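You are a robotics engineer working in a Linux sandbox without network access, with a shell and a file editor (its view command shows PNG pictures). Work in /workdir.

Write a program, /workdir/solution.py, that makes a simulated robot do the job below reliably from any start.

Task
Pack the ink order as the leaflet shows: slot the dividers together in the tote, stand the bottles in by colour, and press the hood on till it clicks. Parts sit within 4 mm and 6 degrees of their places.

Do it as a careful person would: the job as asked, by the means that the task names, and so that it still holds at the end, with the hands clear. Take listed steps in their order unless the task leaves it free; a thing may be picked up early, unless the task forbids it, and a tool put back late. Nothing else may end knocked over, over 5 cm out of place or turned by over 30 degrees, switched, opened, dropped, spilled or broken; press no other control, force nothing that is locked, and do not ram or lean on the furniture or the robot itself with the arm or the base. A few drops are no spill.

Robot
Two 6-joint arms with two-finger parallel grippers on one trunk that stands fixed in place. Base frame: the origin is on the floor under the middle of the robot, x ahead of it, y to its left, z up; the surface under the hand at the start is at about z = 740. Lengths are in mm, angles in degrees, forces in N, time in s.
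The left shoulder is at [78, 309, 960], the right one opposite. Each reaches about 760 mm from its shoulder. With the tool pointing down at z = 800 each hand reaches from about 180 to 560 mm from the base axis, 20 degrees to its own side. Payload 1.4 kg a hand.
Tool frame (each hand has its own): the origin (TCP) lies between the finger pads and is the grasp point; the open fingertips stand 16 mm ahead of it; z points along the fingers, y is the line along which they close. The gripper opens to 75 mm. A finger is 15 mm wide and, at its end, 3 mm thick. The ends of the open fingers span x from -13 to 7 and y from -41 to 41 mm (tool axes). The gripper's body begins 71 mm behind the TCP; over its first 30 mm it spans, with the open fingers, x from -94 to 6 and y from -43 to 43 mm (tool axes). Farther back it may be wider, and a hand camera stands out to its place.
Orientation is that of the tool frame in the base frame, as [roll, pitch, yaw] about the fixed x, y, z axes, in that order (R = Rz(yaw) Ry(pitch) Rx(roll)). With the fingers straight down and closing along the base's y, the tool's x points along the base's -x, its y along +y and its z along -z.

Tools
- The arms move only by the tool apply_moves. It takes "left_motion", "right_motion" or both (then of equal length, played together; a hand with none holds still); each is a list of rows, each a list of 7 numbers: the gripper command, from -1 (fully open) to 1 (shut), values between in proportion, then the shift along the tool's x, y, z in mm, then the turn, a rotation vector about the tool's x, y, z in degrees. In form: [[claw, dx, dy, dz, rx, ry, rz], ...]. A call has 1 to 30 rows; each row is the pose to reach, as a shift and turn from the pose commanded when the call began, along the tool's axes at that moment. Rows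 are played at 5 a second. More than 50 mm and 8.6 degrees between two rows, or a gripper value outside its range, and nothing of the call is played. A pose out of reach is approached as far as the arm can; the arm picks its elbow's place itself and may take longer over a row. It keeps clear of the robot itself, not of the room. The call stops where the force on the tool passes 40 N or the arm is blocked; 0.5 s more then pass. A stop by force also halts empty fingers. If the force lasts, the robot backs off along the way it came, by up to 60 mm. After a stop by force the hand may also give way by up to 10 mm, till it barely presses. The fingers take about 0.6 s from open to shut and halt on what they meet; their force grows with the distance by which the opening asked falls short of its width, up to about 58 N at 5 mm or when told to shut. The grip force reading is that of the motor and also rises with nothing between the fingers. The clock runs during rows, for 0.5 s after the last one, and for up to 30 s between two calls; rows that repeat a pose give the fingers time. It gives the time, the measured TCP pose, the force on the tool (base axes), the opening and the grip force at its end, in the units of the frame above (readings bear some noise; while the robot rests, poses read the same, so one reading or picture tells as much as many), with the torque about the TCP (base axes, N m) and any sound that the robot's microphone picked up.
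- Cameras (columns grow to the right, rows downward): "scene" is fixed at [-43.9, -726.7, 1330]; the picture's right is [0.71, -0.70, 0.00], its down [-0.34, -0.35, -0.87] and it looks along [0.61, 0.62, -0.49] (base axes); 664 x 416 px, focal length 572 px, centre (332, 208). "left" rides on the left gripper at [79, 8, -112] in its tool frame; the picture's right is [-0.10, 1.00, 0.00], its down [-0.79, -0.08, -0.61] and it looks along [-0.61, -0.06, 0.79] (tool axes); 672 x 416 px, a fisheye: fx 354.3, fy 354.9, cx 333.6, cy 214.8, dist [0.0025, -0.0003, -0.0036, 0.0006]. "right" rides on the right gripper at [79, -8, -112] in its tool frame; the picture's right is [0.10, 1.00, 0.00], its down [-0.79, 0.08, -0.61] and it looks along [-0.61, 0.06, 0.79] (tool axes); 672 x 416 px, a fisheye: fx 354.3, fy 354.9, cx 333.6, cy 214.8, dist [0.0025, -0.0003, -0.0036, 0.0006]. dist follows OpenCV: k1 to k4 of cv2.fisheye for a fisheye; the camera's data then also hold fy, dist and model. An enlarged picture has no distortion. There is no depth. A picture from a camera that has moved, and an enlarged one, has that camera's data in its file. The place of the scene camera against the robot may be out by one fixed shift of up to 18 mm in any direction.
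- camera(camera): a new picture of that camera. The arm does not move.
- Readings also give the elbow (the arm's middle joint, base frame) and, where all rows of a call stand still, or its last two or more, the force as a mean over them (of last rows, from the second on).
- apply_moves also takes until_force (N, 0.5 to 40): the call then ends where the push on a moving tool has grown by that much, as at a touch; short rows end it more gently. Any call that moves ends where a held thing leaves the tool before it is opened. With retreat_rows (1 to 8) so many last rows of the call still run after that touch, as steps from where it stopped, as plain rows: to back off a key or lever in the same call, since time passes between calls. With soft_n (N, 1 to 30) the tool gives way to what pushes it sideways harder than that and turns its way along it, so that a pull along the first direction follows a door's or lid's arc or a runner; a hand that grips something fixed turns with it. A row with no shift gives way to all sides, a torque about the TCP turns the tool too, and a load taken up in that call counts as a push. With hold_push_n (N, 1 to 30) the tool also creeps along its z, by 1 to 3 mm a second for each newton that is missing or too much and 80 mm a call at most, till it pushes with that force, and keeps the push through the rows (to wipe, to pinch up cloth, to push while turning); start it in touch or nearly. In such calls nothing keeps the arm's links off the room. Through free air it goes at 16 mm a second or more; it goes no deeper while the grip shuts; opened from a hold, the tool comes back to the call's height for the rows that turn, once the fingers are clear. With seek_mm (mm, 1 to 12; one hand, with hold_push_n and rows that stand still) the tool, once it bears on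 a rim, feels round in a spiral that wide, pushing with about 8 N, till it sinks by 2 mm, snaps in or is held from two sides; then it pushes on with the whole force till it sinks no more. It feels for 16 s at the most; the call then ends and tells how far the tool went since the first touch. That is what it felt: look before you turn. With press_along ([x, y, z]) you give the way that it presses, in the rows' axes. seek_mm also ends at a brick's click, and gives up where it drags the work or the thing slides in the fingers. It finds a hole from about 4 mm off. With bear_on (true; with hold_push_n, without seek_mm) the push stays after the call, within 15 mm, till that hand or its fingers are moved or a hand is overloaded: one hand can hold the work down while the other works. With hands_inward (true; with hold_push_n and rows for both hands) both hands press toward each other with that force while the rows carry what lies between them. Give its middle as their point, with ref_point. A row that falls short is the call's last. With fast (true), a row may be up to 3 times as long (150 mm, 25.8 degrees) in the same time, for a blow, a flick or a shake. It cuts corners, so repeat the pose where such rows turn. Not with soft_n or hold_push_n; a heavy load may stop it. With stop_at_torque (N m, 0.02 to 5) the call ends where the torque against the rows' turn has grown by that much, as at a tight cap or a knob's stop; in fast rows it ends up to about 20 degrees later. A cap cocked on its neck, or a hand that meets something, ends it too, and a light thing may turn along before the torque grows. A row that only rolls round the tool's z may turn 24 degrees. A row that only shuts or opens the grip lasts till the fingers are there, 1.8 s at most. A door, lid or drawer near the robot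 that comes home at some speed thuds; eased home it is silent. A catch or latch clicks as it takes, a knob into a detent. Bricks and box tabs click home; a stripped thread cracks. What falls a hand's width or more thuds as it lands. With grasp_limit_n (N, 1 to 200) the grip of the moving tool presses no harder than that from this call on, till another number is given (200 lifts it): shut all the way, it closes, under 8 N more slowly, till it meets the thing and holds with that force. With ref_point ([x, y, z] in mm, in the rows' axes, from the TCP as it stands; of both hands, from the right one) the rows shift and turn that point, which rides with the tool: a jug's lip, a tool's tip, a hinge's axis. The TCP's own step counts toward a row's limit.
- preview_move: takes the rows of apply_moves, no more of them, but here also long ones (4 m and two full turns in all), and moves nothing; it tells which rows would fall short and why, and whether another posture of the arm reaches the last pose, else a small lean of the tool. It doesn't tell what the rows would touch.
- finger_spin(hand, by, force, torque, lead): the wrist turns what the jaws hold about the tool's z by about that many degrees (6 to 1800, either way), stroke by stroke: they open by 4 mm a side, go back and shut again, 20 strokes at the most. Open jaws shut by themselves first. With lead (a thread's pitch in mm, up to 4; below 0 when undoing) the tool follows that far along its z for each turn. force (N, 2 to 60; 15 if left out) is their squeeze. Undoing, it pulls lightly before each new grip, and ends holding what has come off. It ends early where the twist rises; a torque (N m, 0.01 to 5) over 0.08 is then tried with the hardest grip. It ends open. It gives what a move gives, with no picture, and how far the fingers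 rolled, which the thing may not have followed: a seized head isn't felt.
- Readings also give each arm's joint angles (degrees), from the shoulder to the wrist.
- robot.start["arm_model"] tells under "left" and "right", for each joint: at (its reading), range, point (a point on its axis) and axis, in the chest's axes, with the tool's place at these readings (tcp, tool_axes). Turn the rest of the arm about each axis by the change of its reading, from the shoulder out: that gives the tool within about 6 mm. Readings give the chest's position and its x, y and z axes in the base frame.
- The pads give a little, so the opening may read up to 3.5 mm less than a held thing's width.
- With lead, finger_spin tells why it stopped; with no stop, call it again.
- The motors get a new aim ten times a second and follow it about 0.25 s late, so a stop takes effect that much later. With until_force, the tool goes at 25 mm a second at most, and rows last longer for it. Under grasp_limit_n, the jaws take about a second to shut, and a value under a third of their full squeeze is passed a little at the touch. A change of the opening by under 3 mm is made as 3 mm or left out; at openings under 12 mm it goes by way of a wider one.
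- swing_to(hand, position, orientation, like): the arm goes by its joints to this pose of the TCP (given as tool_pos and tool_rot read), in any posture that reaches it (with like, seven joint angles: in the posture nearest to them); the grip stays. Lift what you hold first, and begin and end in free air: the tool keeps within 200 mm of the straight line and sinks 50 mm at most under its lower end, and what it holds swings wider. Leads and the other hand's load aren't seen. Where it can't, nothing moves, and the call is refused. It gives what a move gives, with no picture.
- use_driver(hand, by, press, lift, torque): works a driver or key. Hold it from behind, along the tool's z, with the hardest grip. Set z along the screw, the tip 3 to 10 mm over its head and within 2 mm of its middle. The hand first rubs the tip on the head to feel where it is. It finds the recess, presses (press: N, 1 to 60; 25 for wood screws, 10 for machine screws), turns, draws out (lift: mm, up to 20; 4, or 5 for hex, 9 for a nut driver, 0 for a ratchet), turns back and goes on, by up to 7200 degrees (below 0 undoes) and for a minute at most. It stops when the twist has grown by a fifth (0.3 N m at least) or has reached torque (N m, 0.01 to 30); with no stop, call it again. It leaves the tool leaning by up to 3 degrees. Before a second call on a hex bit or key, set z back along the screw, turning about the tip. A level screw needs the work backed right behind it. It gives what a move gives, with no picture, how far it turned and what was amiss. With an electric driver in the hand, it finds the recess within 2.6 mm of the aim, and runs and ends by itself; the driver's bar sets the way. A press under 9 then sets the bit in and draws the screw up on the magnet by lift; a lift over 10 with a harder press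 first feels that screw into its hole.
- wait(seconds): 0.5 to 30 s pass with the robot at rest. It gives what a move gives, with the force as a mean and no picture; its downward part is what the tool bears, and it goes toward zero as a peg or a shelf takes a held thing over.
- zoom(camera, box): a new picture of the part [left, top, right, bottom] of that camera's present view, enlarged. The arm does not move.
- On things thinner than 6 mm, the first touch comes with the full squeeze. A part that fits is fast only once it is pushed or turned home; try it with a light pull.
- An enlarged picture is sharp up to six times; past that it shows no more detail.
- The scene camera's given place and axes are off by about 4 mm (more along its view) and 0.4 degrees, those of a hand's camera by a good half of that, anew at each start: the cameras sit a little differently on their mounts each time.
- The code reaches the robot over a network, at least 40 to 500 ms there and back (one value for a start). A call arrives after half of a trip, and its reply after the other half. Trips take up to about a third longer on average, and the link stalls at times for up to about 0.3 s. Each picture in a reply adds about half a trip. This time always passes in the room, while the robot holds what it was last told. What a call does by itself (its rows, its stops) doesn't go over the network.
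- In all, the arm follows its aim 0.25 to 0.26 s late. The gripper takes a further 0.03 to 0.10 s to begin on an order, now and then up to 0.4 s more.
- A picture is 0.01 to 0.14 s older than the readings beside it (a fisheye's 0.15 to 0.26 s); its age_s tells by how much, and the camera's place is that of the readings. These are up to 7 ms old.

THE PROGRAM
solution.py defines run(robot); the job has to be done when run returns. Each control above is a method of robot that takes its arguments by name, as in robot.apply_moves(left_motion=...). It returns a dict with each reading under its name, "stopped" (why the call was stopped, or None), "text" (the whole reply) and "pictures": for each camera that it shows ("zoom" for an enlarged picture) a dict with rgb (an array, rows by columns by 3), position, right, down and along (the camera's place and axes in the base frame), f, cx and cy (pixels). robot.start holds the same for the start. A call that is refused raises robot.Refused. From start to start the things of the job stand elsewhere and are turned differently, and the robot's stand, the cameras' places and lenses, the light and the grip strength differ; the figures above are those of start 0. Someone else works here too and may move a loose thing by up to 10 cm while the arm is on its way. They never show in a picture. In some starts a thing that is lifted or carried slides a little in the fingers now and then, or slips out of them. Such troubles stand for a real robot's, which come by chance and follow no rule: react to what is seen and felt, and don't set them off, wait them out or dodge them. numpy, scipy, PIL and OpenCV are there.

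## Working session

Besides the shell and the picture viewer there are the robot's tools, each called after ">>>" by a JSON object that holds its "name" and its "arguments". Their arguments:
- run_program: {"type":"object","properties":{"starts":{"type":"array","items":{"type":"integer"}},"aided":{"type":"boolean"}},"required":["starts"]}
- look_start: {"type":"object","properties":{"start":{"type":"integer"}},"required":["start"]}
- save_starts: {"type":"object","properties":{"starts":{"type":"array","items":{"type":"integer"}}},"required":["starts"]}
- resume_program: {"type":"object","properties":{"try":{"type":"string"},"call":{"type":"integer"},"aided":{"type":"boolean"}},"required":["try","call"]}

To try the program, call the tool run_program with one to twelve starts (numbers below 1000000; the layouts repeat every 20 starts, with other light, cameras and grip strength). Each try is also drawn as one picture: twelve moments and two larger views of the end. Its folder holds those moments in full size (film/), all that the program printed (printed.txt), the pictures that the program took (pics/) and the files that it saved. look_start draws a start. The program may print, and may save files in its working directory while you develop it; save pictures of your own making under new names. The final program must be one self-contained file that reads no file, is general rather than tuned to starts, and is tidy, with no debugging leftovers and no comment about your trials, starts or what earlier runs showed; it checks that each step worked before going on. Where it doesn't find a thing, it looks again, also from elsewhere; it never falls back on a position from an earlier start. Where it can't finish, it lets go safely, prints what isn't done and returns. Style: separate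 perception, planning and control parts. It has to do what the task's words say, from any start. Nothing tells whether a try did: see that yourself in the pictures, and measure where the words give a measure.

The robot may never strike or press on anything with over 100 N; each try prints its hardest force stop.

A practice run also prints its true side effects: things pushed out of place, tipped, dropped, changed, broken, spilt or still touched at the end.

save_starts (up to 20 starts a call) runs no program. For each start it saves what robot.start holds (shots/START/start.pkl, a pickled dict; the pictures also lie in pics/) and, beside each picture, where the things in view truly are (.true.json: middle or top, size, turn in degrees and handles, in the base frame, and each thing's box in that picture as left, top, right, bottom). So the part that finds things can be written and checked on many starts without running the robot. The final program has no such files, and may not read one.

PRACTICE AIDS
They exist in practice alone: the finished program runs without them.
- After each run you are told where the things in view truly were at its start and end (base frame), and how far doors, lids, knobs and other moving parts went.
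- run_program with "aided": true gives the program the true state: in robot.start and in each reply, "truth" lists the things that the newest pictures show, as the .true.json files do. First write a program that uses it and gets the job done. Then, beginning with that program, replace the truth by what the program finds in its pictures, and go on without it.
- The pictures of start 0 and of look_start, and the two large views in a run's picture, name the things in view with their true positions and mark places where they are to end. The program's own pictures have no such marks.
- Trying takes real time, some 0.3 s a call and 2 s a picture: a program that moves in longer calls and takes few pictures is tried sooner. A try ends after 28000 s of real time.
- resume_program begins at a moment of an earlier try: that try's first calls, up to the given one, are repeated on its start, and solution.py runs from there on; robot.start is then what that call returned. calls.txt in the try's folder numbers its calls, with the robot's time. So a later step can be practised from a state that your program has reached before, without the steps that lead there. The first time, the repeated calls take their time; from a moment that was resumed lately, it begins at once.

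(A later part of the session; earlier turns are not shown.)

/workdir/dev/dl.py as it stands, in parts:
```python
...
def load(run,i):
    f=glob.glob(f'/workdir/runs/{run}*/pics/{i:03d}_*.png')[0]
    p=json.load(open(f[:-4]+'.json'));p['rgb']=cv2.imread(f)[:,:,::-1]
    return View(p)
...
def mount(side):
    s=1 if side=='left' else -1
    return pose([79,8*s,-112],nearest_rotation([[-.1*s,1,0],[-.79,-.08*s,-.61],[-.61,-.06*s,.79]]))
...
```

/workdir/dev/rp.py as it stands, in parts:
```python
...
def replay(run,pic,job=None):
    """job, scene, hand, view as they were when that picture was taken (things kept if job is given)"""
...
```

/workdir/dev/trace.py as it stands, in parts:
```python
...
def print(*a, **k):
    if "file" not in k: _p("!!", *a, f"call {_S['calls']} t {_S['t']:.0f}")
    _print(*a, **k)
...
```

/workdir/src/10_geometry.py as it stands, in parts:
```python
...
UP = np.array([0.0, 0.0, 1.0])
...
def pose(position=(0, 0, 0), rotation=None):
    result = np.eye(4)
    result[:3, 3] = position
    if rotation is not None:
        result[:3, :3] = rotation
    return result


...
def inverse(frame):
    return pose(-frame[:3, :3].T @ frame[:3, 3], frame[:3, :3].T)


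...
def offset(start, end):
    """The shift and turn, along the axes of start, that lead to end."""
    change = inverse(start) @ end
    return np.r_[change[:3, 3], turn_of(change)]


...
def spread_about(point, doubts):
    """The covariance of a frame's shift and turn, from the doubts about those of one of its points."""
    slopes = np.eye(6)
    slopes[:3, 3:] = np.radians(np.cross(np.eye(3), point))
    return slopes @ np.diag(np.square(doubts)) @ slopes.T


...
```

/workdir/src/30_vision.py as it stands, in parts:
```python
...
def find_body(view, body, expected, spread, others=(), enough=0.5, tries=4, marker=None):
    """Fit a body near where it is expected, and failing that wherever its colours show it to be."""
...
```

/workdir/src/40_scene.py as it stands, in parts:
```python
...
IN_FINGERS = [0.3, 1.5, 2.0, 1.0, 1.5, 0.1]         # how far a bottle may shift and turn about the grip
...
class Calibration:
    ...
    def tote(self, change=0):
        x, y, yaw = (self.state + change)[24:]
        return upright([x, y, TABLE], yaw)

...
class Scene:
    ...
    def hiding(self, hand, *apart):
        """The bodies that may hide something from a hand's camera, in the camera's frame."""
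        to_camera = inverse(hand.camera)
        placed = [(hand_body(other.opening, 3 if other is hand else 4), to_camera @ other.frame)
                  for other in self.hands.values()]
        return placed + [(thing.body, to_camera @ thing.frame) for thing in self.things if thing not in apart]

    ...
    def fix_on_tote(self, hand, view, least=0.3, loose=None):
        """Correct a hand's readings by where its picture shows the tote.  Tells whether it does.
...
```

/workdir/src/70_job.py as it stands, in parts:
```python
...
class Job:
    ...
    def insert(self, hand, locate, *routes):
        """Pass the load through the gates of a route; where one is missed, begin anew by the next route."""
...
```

View /workdir/tmp/a.png

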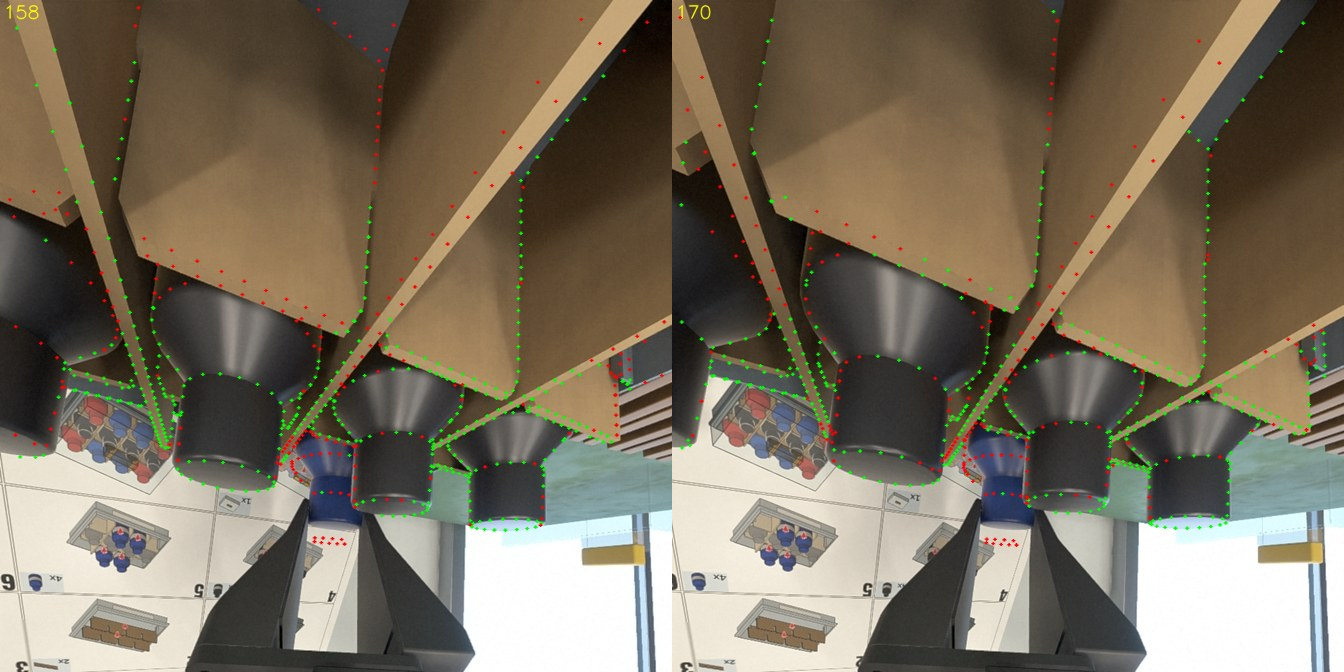

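```bash
cd /workdir && cat tmp/t7.py && cat dev/rp.py && cat src/30_vision.py
```

```text
import sys,re; sys.path.insert(0,'dev')
from rp import *
def case(run,first,pics):
    job,sc,hand,view=replay(run,first); g=hand.load.place.copy()
    for p in pics:
        job,sc,hand,view=replay(run,p); hand.gripped=g0=g; old=hand.load.place.copy()
        sc.fix_on_tote(hand,view); t=time.time()
        sc.measure_held(hand,view); g=hand.gripped
        print(run,p,'place',offset(g0,hand.load.place),'anchor',offset(g0,g)[2].round(1),'height',(inverse(sc.tote.frame)@hand.load.frame)[2,3].round(1)-7.6,round(time.time()-t,1))
L=open('runs/030_start101/log.txt').read(); i=L.index('== set_bottle call 353'); p=int(re.search(r'pic(\d+)',L[i:]).group(1))
case('030_start101',p,range(p,p+24,4))
case('030_start105',88,[88,89,101,102,103,104,105,106,110,150,201,202])
case('030_start112',241,range(241,249,2))
import sys;sys.path.insert(0,'/workdir/dev')
from dl import *
class _R: pass
_C={}
def _load(run):
    if run not in _C:
        d='/workdir/runs/'+run
        _C[run]=pickle.load(open(d+'/snap.pkl','rb'))+(sorted(glob.glob(d+'/pics/*_zoom.png'),key=lambda f:int(f.split('/')[-1].split('_')[0])),)
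    return _C[run]
def picture(run,pic):
    f=_load(run)[3][pic-1];p=json.load(open(f[:-4]+'.json'));p['rgb']=cv2.imread(f)[:,:,::-1];return View(p)
def replay(run,pic,job=None):
    """job, scene, hand, view as they were when that picture was taken (things kept if job is given)"""
    snaps,start,pics,_=_load(run);side,s=snaps[pic];new=job is None
    if new:
        r=_R();r.start={**start,'pictures':pics};job=Job(r)
    sc=job.scene;c=sc.calibration;c.state,c.doubt,c.last=s['state'].copy(),s['doubt'].copy(),dict(s['last'])
    for k,h in s['hands'].items(): vars(sc.hands[k]).update(h)
    for name,colour,place,kind,di in s['things'] if new else ():
        t=sc.dividers[di] if di is not None else sc.rack if name=='rack' else sc.hood if name=='hood' else new_bottle(colour,place)
        t.place=place;t.holder={None:None,'tote':sc.tote,'rack':sc.rack,**sc.hands}[kind];sc.add(t)
        if kind in sc.hands: sc.hands[kind].load=t
    return job,sc,sc.hands[side],picture(run,pic)
def show(sc): return ' '.join(b.name[:3]+'~'*int(is_lying(b.frame))+str(np.round(b.middle[:2]).astype(int)) for b in sc.bottles())


# =============================================================================
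# Perception, part 1: pictures, colours, and fitting shapes to their edges.
# =============================================================================

# For each material the range of log(red / green) and log(blue / green).
HUES = {
    PLASTIC: ((-0.36, 0.04), (0.00, 0.36)),
    WOOD: ((0.02, 0.75), (-0.80, -0.15)),
    CARD: ((-0.05, 0.55), (-0.85, -0.15)),
    LABEL: ((-0.20, 0.20), (-0.22, 0.18)),
    BLACK: ((-0.28, 0.22), (-0.25, 0.28)),
    BLUE: ((-1.50, -0.15), (0.42, 1.60)),
    RED: ((0.70, 3.00), (-0.50, 0.60)),
    YELLOW: ((0.00, 0.45), (-3.00, -0.80)),
}
RIM_HUES = {**HUES, YELLOW: ((0.00, 0.45), (-3.00, -0.20))}     # gloss pales a face that is seen edge-on


def likeness(rgb, material, hues=HUES):
    """How well colours agree with a material, from 0 to 1."""
    if material not in hues:
        return np.ones(rgb.shape[:-1], np.float32)
    logs = np.log(rgb + np.float32(6))
    miss = 0
    for channel, (low, high) in zip((0, 2), hues[material]):
        hue = logs[..., channel] - logs[..., 1]
        miss = miss + (hue - np.clip(hue, low, high)) ** 2
    return np.exp(-miss / np.float32(2 * 0.06 ** 2))


class View:
    """A picture with its camera.  Points are given in the camera's frame."""

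    def __init__(self, picture):
        self.rgb = picture["rgb"].astype(np.float32)
        axes = nearest_rotation([picture[name] for name in ("right", "down", "along")])
        self.camera = pose(picture["position"], axes)
        self.focal = np.array([picture["f"], picture.get("fy", picture["f"])])
        self.centre = np.array([picture["cx"], picture["cy"]]) - 0.5
        self.fisheye = picture.get("model") == "fisheye"
        self.distortion = np.array(picture["dist"] if self.fisheye else np.zeros(4), float)
        self.size = np.array(self.rgb.shape[1::-1])
        self._likeness = {}

    def _bend(self, angle):
        return 1 + sum(k * angle ** (2 * i + 2) for i, k in enumerate(self.distortion))

    def project(self, points):
        points = np.asarray(points, float)
        if not self.fisheye:
            return points[..., :2] / np.maximum(points[..., 2:], 1e-3) * self.focal + self.centre
        angle = np.arctan2(np.linalg.norm(points[..., :2], axis=-1, keepdims=True), points[..., 2:])
        return unit(points[..., :2]) * angle * self._bend(angle) * self.focal + self.centre

    def rays(self, pixels):
        flat = (np.asarray(pixels, float) - self.centre) / self.focal
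        if not self.fisheye:
            return unit(np.concatenate([flat, np.ones_like(flat[..., :1])], -1))
        bent = np.linalg.norm(flat, axis=-1, keepdims=True)
        angle = bent / self._bend(bent)
        return np.concatenate([unit(flat) * np.sin(angle), np.cos(angle)], -1)

    def contains(self, pixels, border=0):
        return np.all((pixels >= border) & (pixels <= self.size - 1 - border), axis=-1)

    def sample(self, pixels):
        """Colours at an array of (rows, columns, 2) pixel places."""
        return cv2.remap(self.rgb, pixels.astype(np.float32), None, cv2.INTER_LINEAR,
                         borderMode=cv2.BORDER_REPLICATE)

    def likeness_at(self, pixels, material, blur):
        """The likeness to a material round (rows, columns, 2) pixel places."""
        if (material, blur) not in self._likeness:
            half = cv2.resize(self.rgb, None, fx=0.5, fy=0.5, interpolation=cv2.INTER_AREA)
            alike = likeness(half, material)
            if material == BLACK:
                alike *= np.clip(4 - 5 * half[..., 1] / np.median(half[..., 1]), 0, 1)
            self._likeness[material, blur] = cv2.GaussianBlur(alike, (0, 0), blur / 2)
        return cv2.remap(self._likeness[material, blur], (pixels / 2 - 0.25).astype(np.float32), None,
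                         cv2.INTER_LINEAR, borderValue=0.3)


class EdgeSet:
    """The visible edge points of one body, and the picture's edges that may be theirs."""

    def __init__(self, view, placed, index, reach, spacing=4.0):
        self.view, self.index, self.spacing = view, index, spacing
        self._predict(placed)
        self._search(reach)

    def _predict(self, placed):
        view, (body, frame) = self.view, placed[self.index]
        points, directions = body.outline(inverse(frame)[:3, 3], self.spacing)
        seen = apply(frame, points)
        pixels = view.project(seen)
        along = view.project(apply(frame, points + 0.5 * directions)) - pixels
        keep = view.contains(pixels, 5) & (seen[:, 2] > 5) & (np.linalg.norm(along, axis=1) > 0.15)
        keep[keep] = trace(placed, unit(seen[keep]))[0] > np.linalg.norm(seen[keep], axis=1) - 1.5
        points, seen, pixels = points[keep], seen[keep], pixels[keep]
        across = unit(along[keep]) @ np.array([[0.0, 1.0], [-1.0, 0.0]])
        rays = [view.rays(pixels + step * across) for step in (-3.0, -1.0, 1.0, 3.0)]
        depth, material, normal, owner = (
            part.reshape(4, len(points), *part.shape[1:]) for part in trace(placed, np.vstack(rays)))

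        def step_between(i, j):
            gap = np.abs(np.sum((rays[j] * depth[j][:, None] - rays[i] * depth[i][:, None]) * normal[i], 1))
            return (gap > 4) & ((owner[i] >= 0) | (owner[j] >= 0)) | (material[i] != material[j])

        def crease_between(i, j):
            return np.linalg.norm(normal[i] - normal[j], axis=1) > 0.45

        crowded = step_between(0, 1) | step_between(2, 3)
        busy = crease_between(0, 1) | crease_between(2, 3)
        keep = ~crowded & (step_between(1, 2) | crease_between(1, 2) & ~busy)
        keep &= (material != HAND).all(0) & (owner[1:3] == self.index).any(0)
        _, first = np.unique(np.round(points[keep] / 0.3), axis=0, return_index=True)
        keep = np.flatnonzero(keep)[first]
        self.points, self.pixels, self.across = points[keep], pixels[keep], across[keep]
        self.sides = material[1:3, keep]
        self.scale = view.focal[0] / np.linalg.norm(seen[keep], axis=1)

    def _search(self, reach):
        candidates = max(6, int(0.8 * reach))
        self.places, self.merits = np.zeros((2, len(self.points), candidates))
        if not len(self.points):
            return
        half = int(np.clip(reach * np.median(self.scale), 5, 70))
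        steps = np.arange(-half - 2, half + 3.0)
        line = self.pixels[:, None] + steps[:, None] * self.across[:, None]
        along = self.across[:, None, ::-1] * [1, -1]
        profile = np.mean([self.view.sample(line + k * along) for k in (-2.4, -0.8, 0.8, 2.4)], 0)
        slope = np.linalg.norm(profile[:, 2:] - profile[:, :-2], axis=2)
        faint = (self.sides == GLASS).any(0) & (self.sides != YELLOW).all(0)
        if faint.any():
            slope[faint] = self._faint_slope(line[faint], along[faint])
        before, here, after = slope[:, :-2], slope[:, 1:-1], slope[:, 2:]
        sides = profile[:, :-4], profile[:, 4:]
        contrast = np.maximum(here - 2.0, 0) / (8 + 0.1 * profile[:, 2:-2].mean(2))
        merit = contrast / (contrast + 0.6) * ((here >= before) & (here > after))
        merit *= self.view.contains(line[:, 2:-2], 2)
        for colours, materials in zip(sides, self.sides):
            for material in np.unique(materials):
                rows = materials == material
                merit[rows] *= 0.05 + 0.95 * likeness(colours[rows], material, RIM_HUES)
        peak = steps[2:-2] + np.clip(0.5 * (after - before) / (2 * here - before - after + 1e-6), -1, 1)
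        best = np.argsort(-merit, axis=1)[:, :candidates]
        self.merits = np.take_along_axis(merit, best, 1)
        self.places = np.take_along_axis(peak, best, 1)

    def _faint_slope(self, line, along):
        """The edges of clear things show only as a step that keeps on along them."""
        profiles = np.array([self.view.sample(line + k * along) for k in np.linspace(-30, 30, 25)])
        steps = np.sort(profiles[:, :, 2:] - profiles[:, :, :-2], axis=0)[7:-7].mean(0)
        return np.minimum(3 * np.linalg.norm(steps, axis=2), 30 + 0.01 * np.linalg.norm(steps, axis=2))

    def moved(self, frame):
        """How far each point has moved across its edge, in pixels, with the body at frame."""
        return np.sum((self.view.project(apply(frame, self.points)) - self.pixels) * self.across, 1)

    def slopes(self, frame):
        """How fast the points move as the body shifts and turns."""
        return slopes_of(lambda step: self.moved(nudge(frame, step)), 6, 0.01).T

    def equations(self, moved, slopes, blur):
        """The normal equations for a step that takes the points to their likeliest edges."""
        sigma = np.maximum(blur * self.scale, 0.8)
        gaps = self.places - moved[..., None]
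        belief = self.merits * np.exp(-0.5 * (gaps / sigma[:, None]) ** 2)
        total = belief.sum(-1)
        weights = total / (total + 0.15) / sigma ** 2 * self.spacing / 12.0
        return (slopes * weights[..., None, :]) @ slopes.T, (weights * (belief * gaps).sum(-1) / (total + 1e-9)) @ slopes.T

    def support(self, moved, blur=0.0):
        """For each point the merit of the edge that it lies on."""
        gaps = (self.places - moved[..., None]) / np.maximum(blur * self.scale, 1.2)[:, None]
        return (self.merits * np.exp(-0.5 * gaps ** 2)).max(-1, initial=0)


@dataclass
class Fit:
    frame: np.ndarray      # the body's pose in the camera's frame
    support: float         # the mean merit of the edges under its outline, 0 to 1
    points: int
    doubt: np.ndarray      # the covariance of its shift and turn

    @property
    def worth(self):
        return self.support * min(self.points, 60)


def fit_body(view, body, expected, spread, others=(), reach=8.0, start=None, spacing=4.0):
    """Fit one body to the picture's edges, among other bodies that may hide it.

    spread is the covariance of the expected pose's shift and turn along the body's
    axes.  reach is how far its outline may be from the picture's, in mm.
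    """
    prior = np.linalg.inv(spread)
    frame = expected if start is None else start
    while True:
        edges = EdgeSet(view, [(body, frame), *others], 0, reach, spacing)
        if len(edges.points) < 8:
            return Fit(frame, 0.0, len(edges.points), spread)
        for blur in reach * np.array([0.5, 0.35, 0.25, 0.18, 0.12, 0.12]):
            information, wish = edges.equations(edges.moved(frame), edges.slopes(frame), blur)
            frame = nudge(frame, np.linalg.solve(information + prior, wish + prior @ offset(frame, expected)))
        if reach < 2.0:
            return Fit(frame, float(edges.support(edges.moved(frame)).mean()), len(edges.points),
                       np.linalg.inv(information + prior))
        reach /= 2.5


def fits_around(view, body, expected, spread, others, centre):
    """Fits from the few best poses that many random guesses about a centre slide to."""
    edges = EdgeSet(view, [(body, centre), *others], 0, 18.0, 5.0)
    if len(edges.points) < 8:
        return []
    prior, slopes, home = np.linalg.inv(spread), edges.slopes(centre), offset(centre, expected)
    sizes = np.geomspace(0.25, 1.6, 60)[:, None]
    steps = sizes * np.random.default_rng(0).multivariate_normal(np.zeros(6), spread, len(sizes))
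    for blur in (3.5, 2.8, 2.2, 1.7, 1.3, 1.0, 1.0):
        information, wish = edges.equations(steps @ slopes, slopes, blur)
        steps += np.linalg.solve(information + prior, (wish + (home - steps) @ prior)[..., None])[..., 0]
    scores = edges.support(steps @ slopes, 1.0).sum(1) - 0.5 * np.sum((steps - home) @ prior * (steps - home), 1)
    chosen = []
    for step in steps[np.argsort(-scores)]:
        if all(np.abs((step - other) @ slopes / edges.scale).max() > 3 for other in chosen):
            chosen.append(step)
    return [fit_body(view, body, expected, spread, others, 4.0, nudge(centre, step)) for step in chosen[:3]]


def colour_probes(view, body, frame, others, step):
    """Points on the body with their materials, and points beside it, where these must be absent."""
    corners = view.project(apply(frame, body.corners))
    pitch = step * view.focal[0] / np.linalg.norm(apply(frame, body.middle))
    low = np.maximum(corners.min(0) - 4 * pitch, 0)
    high = np.minimum(corners.max(0) + 4 * pitch, view.size)
    nothing = np.zeros((0, 3)), np.zeros(0, int), np.zeros(0)
    if np.any(high - low < 4 * pitch):
        return nothing
    grid = np.stack(np.meshgrid(*(np.arange(a, b, pitch) for a, b in zip(low, high))), -1)
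    rays = view.rays(grid.reshape(-1, 2))
    depth, material, _, owner = trace([(body, frame), *others], rays)
    inside = (owner == 0).reshape(grid.shape[:2])
    if not inside.any():
        return nothing
    away, nearest = distance_transform_edt(~inside, return_indices=True)
    nearest = np.ravel_multi_index(nearest, inside.shape).ravel()
    keep = (away.ravel() < 3.1) & (owner <= 0)
    keep &= np.isin(material[nearest], list(HUES))
    points = apply(inverse(frame), rays * depth[nearest, None])
    return points[keep], material[nearest][keep], np.where(owner == 0, 1.0, -0.7)[keep]


def search_body(view, body, expected, spread, others=(), step=9.0, seed=0):
    """A rough pose from the colours alone: rounds of random guesses, each about the last one's best."""
    random = np.random.default_rng(seed)
    prior, cloud, mean = np.linalg.inv(spread), spread, np.zeros(6)
    for blur in (12, 9, 7, 5, 4, 3, 3, 2, 2, 2):
        frame = nudge(expected, mean)
        points, materials, weights = colour_probes(view, body, frame, others, step)
        if len(points) < 10:
            break
        steps = random.multivariate_normal(mean, cloud, 240)
        turns = Rotation.from_rotvec(steps[:, 3:], degrees=True).as_matrix()
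        pixels = view.project(apply(expected, points @ turns.transpose(0, 2, 1) + steps[:, None, :3]))
        score = -0.002 * np.sum(steps @ prior * steps, 1)
        for material in np.unique(materials):
            mine = materials == material
            share = weights[mine] / np.sqrt(mine.sum() * len(mine))
            score += view.likeness_at(pixels[:, mine], material, blur) @ share
        best = steps[np.argsort(-score)[:24]]
        cloud = 0.3 * cloud + 0.7 * (best - mean).T @ (best - mean) / len(best)
        mean = best.mean(0)
    return nudge(expected, mean)


def find_body(view, body, expected, spread, others=(), enough=0.5, tries=4, marker=None):
    """Fit a body near where it is expected, and failing that wherever its colours show it to be."""
    near = best = fit_body(view, body, expected, spread, others)
    marker, fits = marker or body, []
    for seed in range(tries):
        if seed == 0:
            fits = fits_around(view, body, expected, spread, others, expected)
        elif best.support < enough or best.points < 30:
            start = search_body(view, marker, expected, spread, others, min(9, marker.radius / 10), seed)
            fits = [fit_body(view, body, expected, spread, others, start=start),
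                    *fits_around(view, body, expected, spread / 4, others, start)]
        best = max([best, *fits], key=lambda found: found.worth)
    return best if best.worth > 1.08 * near.worth else near
```

```bash
cd /workdir && export OMP_NUM_THREADS=1 && cat > tmp/t8.py <<'E'
import sys,re; sys.path.insert(0,'dev')
from rp import *
for p in (150,153,158,162,166,170):
    job,sc,hand,view=replay('030_start101',p); g=hand.load.place.copy(); hand.gripped=g
    sc.fix_on_tote(hand,view)
    b=hand.load; spread=spread_about(inverse(g)[:3,3],IN_FINGERS)
    print(p,'height',((inverse(sc.tote.frame)@b.frame)[2,3]-7.6).round(1), 'grip z',inverse(g)[:3,3].round(1))
    for slide in (0,3,5,7,10,14):
        f=find_body(view,b.body,inverse(hand.mount)@g@pose(-slide*UP),spread,sc.hiding(hand,b),tries=1)
        print('   ',slide,round(f.support,2),f.points,offset(g,hand.mount@f.frame).round(1))
E
python tmp/t8.py; sed -n 925,1012p runs/030_start101/log.txt | cut -c1-170
```

```text
150 height 5.6 grip z [ 0.3 -0.  97.9]
    0 0.16 29 [-0.3  1.6  1.2  0.3  0.2 -0. ]
    3 0.14 28 [ 0.1 -1.3 -2.6 -0.2 -0.   0. ]
    5 0.15 29 [ 0.6  1.  -3.1  0.3 -0.3 -0. ]
    7 0.14 26 [-0.2  1.3 -6.4  0.2  0.1 -0. ]
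    10 0.1 23 [ 0.6  0.2 -9.4 -0.1 -0.3 -0. ]
    14 0.09 24 [ -0.4  -0.1 -14.8   0.    0.2   0. ]
153 height -0.8 grip z [ 0.3 -0.  97.9]
    0 0.16 23 [-1.   0.4 -0.3  0.1  0.6 -0. ]
    3 0.19 21 [ 0.   2.1 -2.8  0.5 -0.   0. ]
    5 0.17 22 [ 0.5  1.6 -2.9  0.4 -0.3  0. ]
    7 0.11 20 [-0.4  1.7 -6.3  0.3  0.2 -0. ]
    10 0.11 21 [ -0.6   1.1 -10.1   0.2   0.3  -0. ]
    14 0.14 20 [ -0.9   1.3 -13.3   0.1   0.5   0. ]
158 height 6.9 grip z [-1.4 -0.3 96. ]
    0 0.04 27 [-0.   0.3  0.7 -0.   0.   0. ]
    3 0.06 27 [ 0.5  0.3 -6.3  0.  -0.3  0. ]
    5 0.13 24 [ 0.2  2.3 -6.7  0.4 -0.1  0. ]
    7 0.12 23 [-0.3  0.8 -8.3  0.2  0.2  0. ]
    10 0.17 24 [-0.3 -0.7 -9.9 -0.2  0.2  0. ]
    14 0.19 22 [  1.1   1.8 -12.6   0.   -0.6   0. ]
162 height 8.1 grip z [-1.4 -0.3 96. ]
    0 0.04 31 [-0.1 -0.2  1.1 -0.   0.1 -0. ]
    3 0.13 30 [ 0.5  0.4 -6.4 -0.  -0.3  0. ]
    5 0.15 31 [ 0.1  2.3 -6.7  0.4 -0.1  0. ]
    7 0.13 32 [ 0.   2.3 -6.8  0.4 -0.   0. ]
    10 0.17 27 [-0.3 -0.5 -9.9 -0.1  0.2 -0. ]
    14 0.13 26 [  0.9   0.9 -12.6   0.2  -0.6   0. ]
166 height 7.0 grip z [-1.4 -0.3 96. ]
    0 0.03 32 [ 0.2  0.7 -0.4  0.  -0.1  0. ]
    3 0.12 33 [ 0.1 -0.2 -6.3 -0.2 -0.1  0. ]
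    5 0.14 30 [-0.5  2.2 -6.6  0.4  0.3  0. ]
    7 0.15 29 [-0.1  2.1 -6.7  0.2  0.1  0. ]
    10 0.14 26 [-0.9  0.1 -9.5 -0.   0.6  0. ]
    14 0.12 26 [  0.7  -0.4 -12.1  -0.   -0.4  -0. ]
170 height 6.9 grip z [-1.4 -0.3 96. ]
    0 0.04 30 [-0.2  0.1  1.2 -0.1  0.1  0. ]
    3 0.13 30 [ 0.1  1.  -6.4  0.1 -0.1  0. ]
    5 0.15 31 [-0.3  2.2 -6.7  0.4  0.2  0. ]
    7 0.13 30 [-0.2  2.1 -6.7  0.3  0.1  0. ]
    10 0.16 29 [-0.8  0.8 -9.3 -0.1  0.5  0. ]
    14 0.14 26 [ -0.3   1.2 -12.    0.    0.2   0. ]
      fit bottle s0.17 n30 d[-0.3 1.6 0.8 0.2 0.2 -0.0] 0.3s
  gate[0 0 0] land[-1.1 -0.2 6.6 0.5 1.0 -0.3]
    play right c320 t536 n2 dq[0.20 0.35 0.17 0.60 0.45 0.07] lag[-0.14 0.52 -0.33 -0.35 -0.20 0.09] b52 z105.6 F[-1 -0 -1] w25.1 
   step want[0.00 0.73 0.00 0.00 0.00 0.00] got[0.20 0.35 0.17 0.60 0.45 0.07]
    look right pic144 f301
      fit tote s0.46 n568 d[-0.6 0.7 -0.2 -0.2 -0.1 -0.1] 0.5s
      fit bottle s0.17 n23 d[-1.5 0.1 -0.9 -0.2 0.9 -0.0] 0.3s
  gate[0 0 0] land[-2.5 -1.6 -0.4 0.3 1.3 -0.5]
  enter True
    play right c322 t539 n2 dq[-0.02 -0.15 -0.24 0.18 0.06 0.02] lag[-0.10 0.32 0.31 -0.58 -0.18 0.08] b51 z107.4 F[-2 -1 -1] w40.3 
    play right c323 t541 n6 dq[0.01 -2.43 -6.48 9.00 -0.08 -0.05] lag[0.05 -1.45 -0.05 -0.09 0.32 0.22] b45 z154.6 F[-1 -1 -0] w40.3 
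    look right pic145 f301
      fit tote s0.44 n627 d[0.8 -1.4 1.0 0.1 0.1 0.2] 0.5s
      fit rack s0.38 n45 d[-3.3 -1.2 0.2 0.0 -0.0 -0.0] 0.0s
  stands blu 1 [50 25] [-2.7 -2.2 0.2]
 plan plan_centring blue bottle right g0 lean48 cost41 from[586 22] to[586 22 748] tilt0
== take_bottle blue bottle call 324 t 541
    play right c325 t543 n5 dq[0.51 -2.92 7.17 -6.32 0.75 -1.23] lag[0.32 -1.18 0.32 -0.21 0.48 -0.46] b51 z150.4 F[2 1 0] w44.3 
    look right pic146 f301
      fit tote s0.45 n647 d[-1.2 0.0 0.4 0.0 0.0 0.1] 0.5s
  steer True left[5.7 1.6 2.5 -0.2 0.3 -0.5]
    play right c327 t546 n6 dq[0.27 2.01 5.91 -8.30 -0.11 -0.21] lag[0.23 1.04 -0.08 0.05 -0.32 -0.50] b57 z109.7 F[1 -1 1] w44.3 
    look right pic147 f301
      fit tote s0.45 n586 d[-0.4 -0.0 -1.0 0.0 -0.1 -0.4] 0.5s
    play right c329 t548 n2 dq[-0.06 0.23 0.25 0.32 0.08 0.02] lag[0.04 0.80 -0.38 -0.24 -0.02 -0.07] b56 z104.9 F[-2 -1 -0] w44.3 
   step want[-0.00 0.58 -0.00 -0.00 -0.00 -0.00] got[-0.06 0.23 0.25 0.32 0.08 0.02]
    look right pic148 f301
      fit tote s0.46 n569 d[1.0 -1.3 0.2 0.0 -0.2 -0.5] 0.6s
  steer True left[0.0 0.4 -0.1 0.1 -0.1 0.2]
    play right c331 t550 n2 dq[0.07 -0.30 0.33 -0.38 0.19 0.07] lag[0.04 0.79 -0.38 0.15 -0.15 -0.09] b56 z105.7 F[-2 -1 0] w25.1 
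== take_bottle done: blue bottle in tote frame [47.3 22.8 7.8 -0.0 0.0 19.0] base [586.0 22.0 747.8]
    play right c332 t551 n3 dq[-0.08 -0.13 -1.26 1.92 0.10 -0.05] lag[0.07 -1.85 -0.51 0.54 -0.04 0.01] b55 z110.7 F[1 0 -3] w25.1 
== set_bottle call 332 t 551
    play right c333 t552 n4 dq[0.19 0.06 -1.10 1.14 -0.02 0.01] lag[0.22 -0.64 -0.63 -0.43 0.20 0.54] b54 z114.5 F[1 1 -2] w25.1 
    look right pic149 f301
      fit tote s0.48 n586 d[0.1 0.7 0.7 -0.0 -0.2 -0.3] 0.5s
      fit bottle s0.22 n31 d[-0.7 1.4 0.9 0.1 0.4 -0.0] 0.3s
  gate[0 0 0] land[-5.1 -2.9 7.3 -0.4 1.4 0.1]
    play right c335 t554 n3 dq[-0.02 -0.02 0.33 -0.29 0.10 0.53] lag[0.01 0.60 -0.43 -1.10 -0.04 0.57] b54 z111.4 F[-2 -1 0] w25.1 
   step want[-0.00 0.42 -0.00 -1.24 -0.00 0.74] got[-0.02 -0.02 0.33 -0.29 0.10 0.53]
    look right pic150 f301
      fit tote s0.48 n581 d[0.8 -1.6 -0.4 -0.1 -0.1 -0.4] 0.5s
      fit bottle s0.16 n29 d[-0.3 1.6 1.2 0.3 0.2 -0.0] 0.3s
  gate[0 0 0] land[-3.8 -1.4 5.6 0.0 1.3 -0.2]
    play right c337 t557 n3 dq[-0.01 -0.37 0.41 -0.18 -0.01 0.25] lag[-0.00 -0.27 -0.50 -2.03 0.07 0.32] b54 z112.7 F[-2 -0 -2] w25.1 
   step want[-0.00 -0.00 -0.00 -0.91 -0.00 0.20] got[-0.01 -0.37 0.41 -0.18 -0.01 0.25]
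    look right pic151 f301
      fit tote s0.48 n575 d[0.9 -1.3 0.2 -0.0 -0.1 -0.2] 0.4s
      fit bottle s0.18 n30 d[-0.6 1.6 1.0 0.2 0.3 -0.0] 0.3s
  gate[0 0 0] land[-3.4 -0.7 6.0 0.2 1.2 -0.3]
    play right c339 t559 n2 dq[0.08 -0.39 0.44 -0.95 0.14 0.04] lag[-0.10 -0.25 -0.54 -1.92 -0.07 -0.09] b54 z115.0 F[-1 -0 -2] w25.1 
   step want[-0.00 -0.00 -0.00 -0.79 -0.00 -0.00] got[0.08 -0.39 0.44 -0.95 0.14 0.04]
    look right pic152 f301
      fit tote s0.47 n559 d[0.5 -0.8 0.1 -0.0 -0.0 0.1] 0.4s
      fit bottle s0.18 n32 d[-0.4 1.6 1.1 0.2 0.2 -0.0] 0.3s
  gate[0 0 0] land[0.3 0.2 8.2 0.4 0.6 -0.3]
    play right c341 t561 n3 dq[0.07 0.40 0.44 0.58 0.12 -0.05] lag[-0.08 0.63 -0.53 -0.41 -0.06 0.00] b54 z105.0 F[-1 -1 0] w25.1 
   step want[0.00 0.88 0.00 0.00 0.00 0.00] got[0.07 0.40 0.44 0.58 0.12 -0.05]
    look right pic153 f301
      fit tote s0.48 n564 d[-0.2 -0.9 -0.5 -0.1 -0.0 -0.2] 0.4s
      fit bottle s0.16 n23 d[-1.0 0.4 -0.3 0.1 0.6 -0.0] 0.3s
  gate[0 0 0] land[-2.3 -0.9 -0.8 0.3 1.0 -0.3]
  enter True
    play right c343 t563 n2 dq[0.08 -0.33 0.42 -0.21 0.07 0.02] lag[-0.06 0.66 -0.60 -0.26 -0.03 -0.03] b54 z105.9 F[-1 -1 -0] w40.0 
    play right c344 t565 n6 dq[-0.03 -3.11 -5.22 8.23 -0.00 -0.04] lag[0.02 -1.09 -0.81 0.45 0.06 -0.01] b49 z153.0 F[0 -0 -1] w40.0 
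    look right pic154 f301
      fit tote s0.44 n615 d[0.3 -0.5 1.1 0.1 -0.0 0.2] 0.4s
      fit rack s0.42 n43 d[-3.3 -0.5 0.2 -0.0 -0.0 -0.0] 0.0s
  stands blu 2 [50 25] [-3.0 -1.5 0.2]
 plan plan_centring blue bottle right g0 lean48 cost41 from[586 23] to[586 23 748] tilt0
== take_bottle blue bottle call 345 t 565
    play right c346 t567 n4 dq[0.35 -0.91 1.87 -1.42 0.11 -0.53] lag[0.16 -1.35 1.18 -0.99 0.11 -0.49] b50 z151.3 F[2 2 0] w44.0 
    look right pic155 f301
      fit tote s0.44 n648 d[-1.7 1.2 0.1 -0.0 -0.0 0.2] 0.5s
  steer True left[6.4 1.8 2.8 -0.2 0.0 -0.2]
    play right c348 t570 n6 dq[0.15 1.95 6.05 -8.45 0.11 -0.07] lag[0.23 0.95 0.71 -0.84 -0.13 -0.37] b56 z110.5 F[0 -0 -0] w44.0 
    look right pic156 f301
      fit tote s0.44 n582 d[-0.4 -0.1 -1.0 -0.0 -0.1 -0.4] 0.5s
    play right c350 t572 n2 dq[-0.09 0.24 0.30 0.49 -0.46 0.33] lag[0.01 0.75 -0.21 -0.02 -0.37 0.37] b56 z104.2 F[-1 -1 1] w44.0 
   step want[-0.00 0.49 -0.00 0.42 -0.46 0.36] got[-0.09 0.24 0.30 0.49 -0.46 0.33]
    look right pic157 f301
      fit tote s0.46 n579 d[1.4 -1.2 0.6 0.1 -0.3 -0.5] 0.5s
  steer True left[-0.8 0.6 -0.5 0.3 -0.6 -0.0]
    play right c352 t573 n2 dq[0.09 -0.33 0.38 -0.01 0.12 -0.01] lag[0.00 0.76 -0.23 -0.02 -0.40 0.44] b56 z103.7 F[-0 -0 1] w25.1 
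== take_bottle done: blue bottle in tote frame [47.0 23.5 7.8 0.0 -0.0 19.0] base [585.7 22.7 747.8]
    play right c353 t575 n3 dq[-0.05 -0.12 -1.05 1.51 0.22 0.01] lag[-0.03 -1.88 -0.53 0.59 -0.16 -0.06] b55 z108.3 F[2 1 -3] w25.1 
== set_bottle call 353 t 575
    play right c354 t576 n3 dq[0.01 0.06 -1.21 1.41 -0.26 0.12] lag[0.06 -0.87 -0.57 -0.40 0.07 0.37] b54 z112.1 F[-0 0 -1] w24.8 
```

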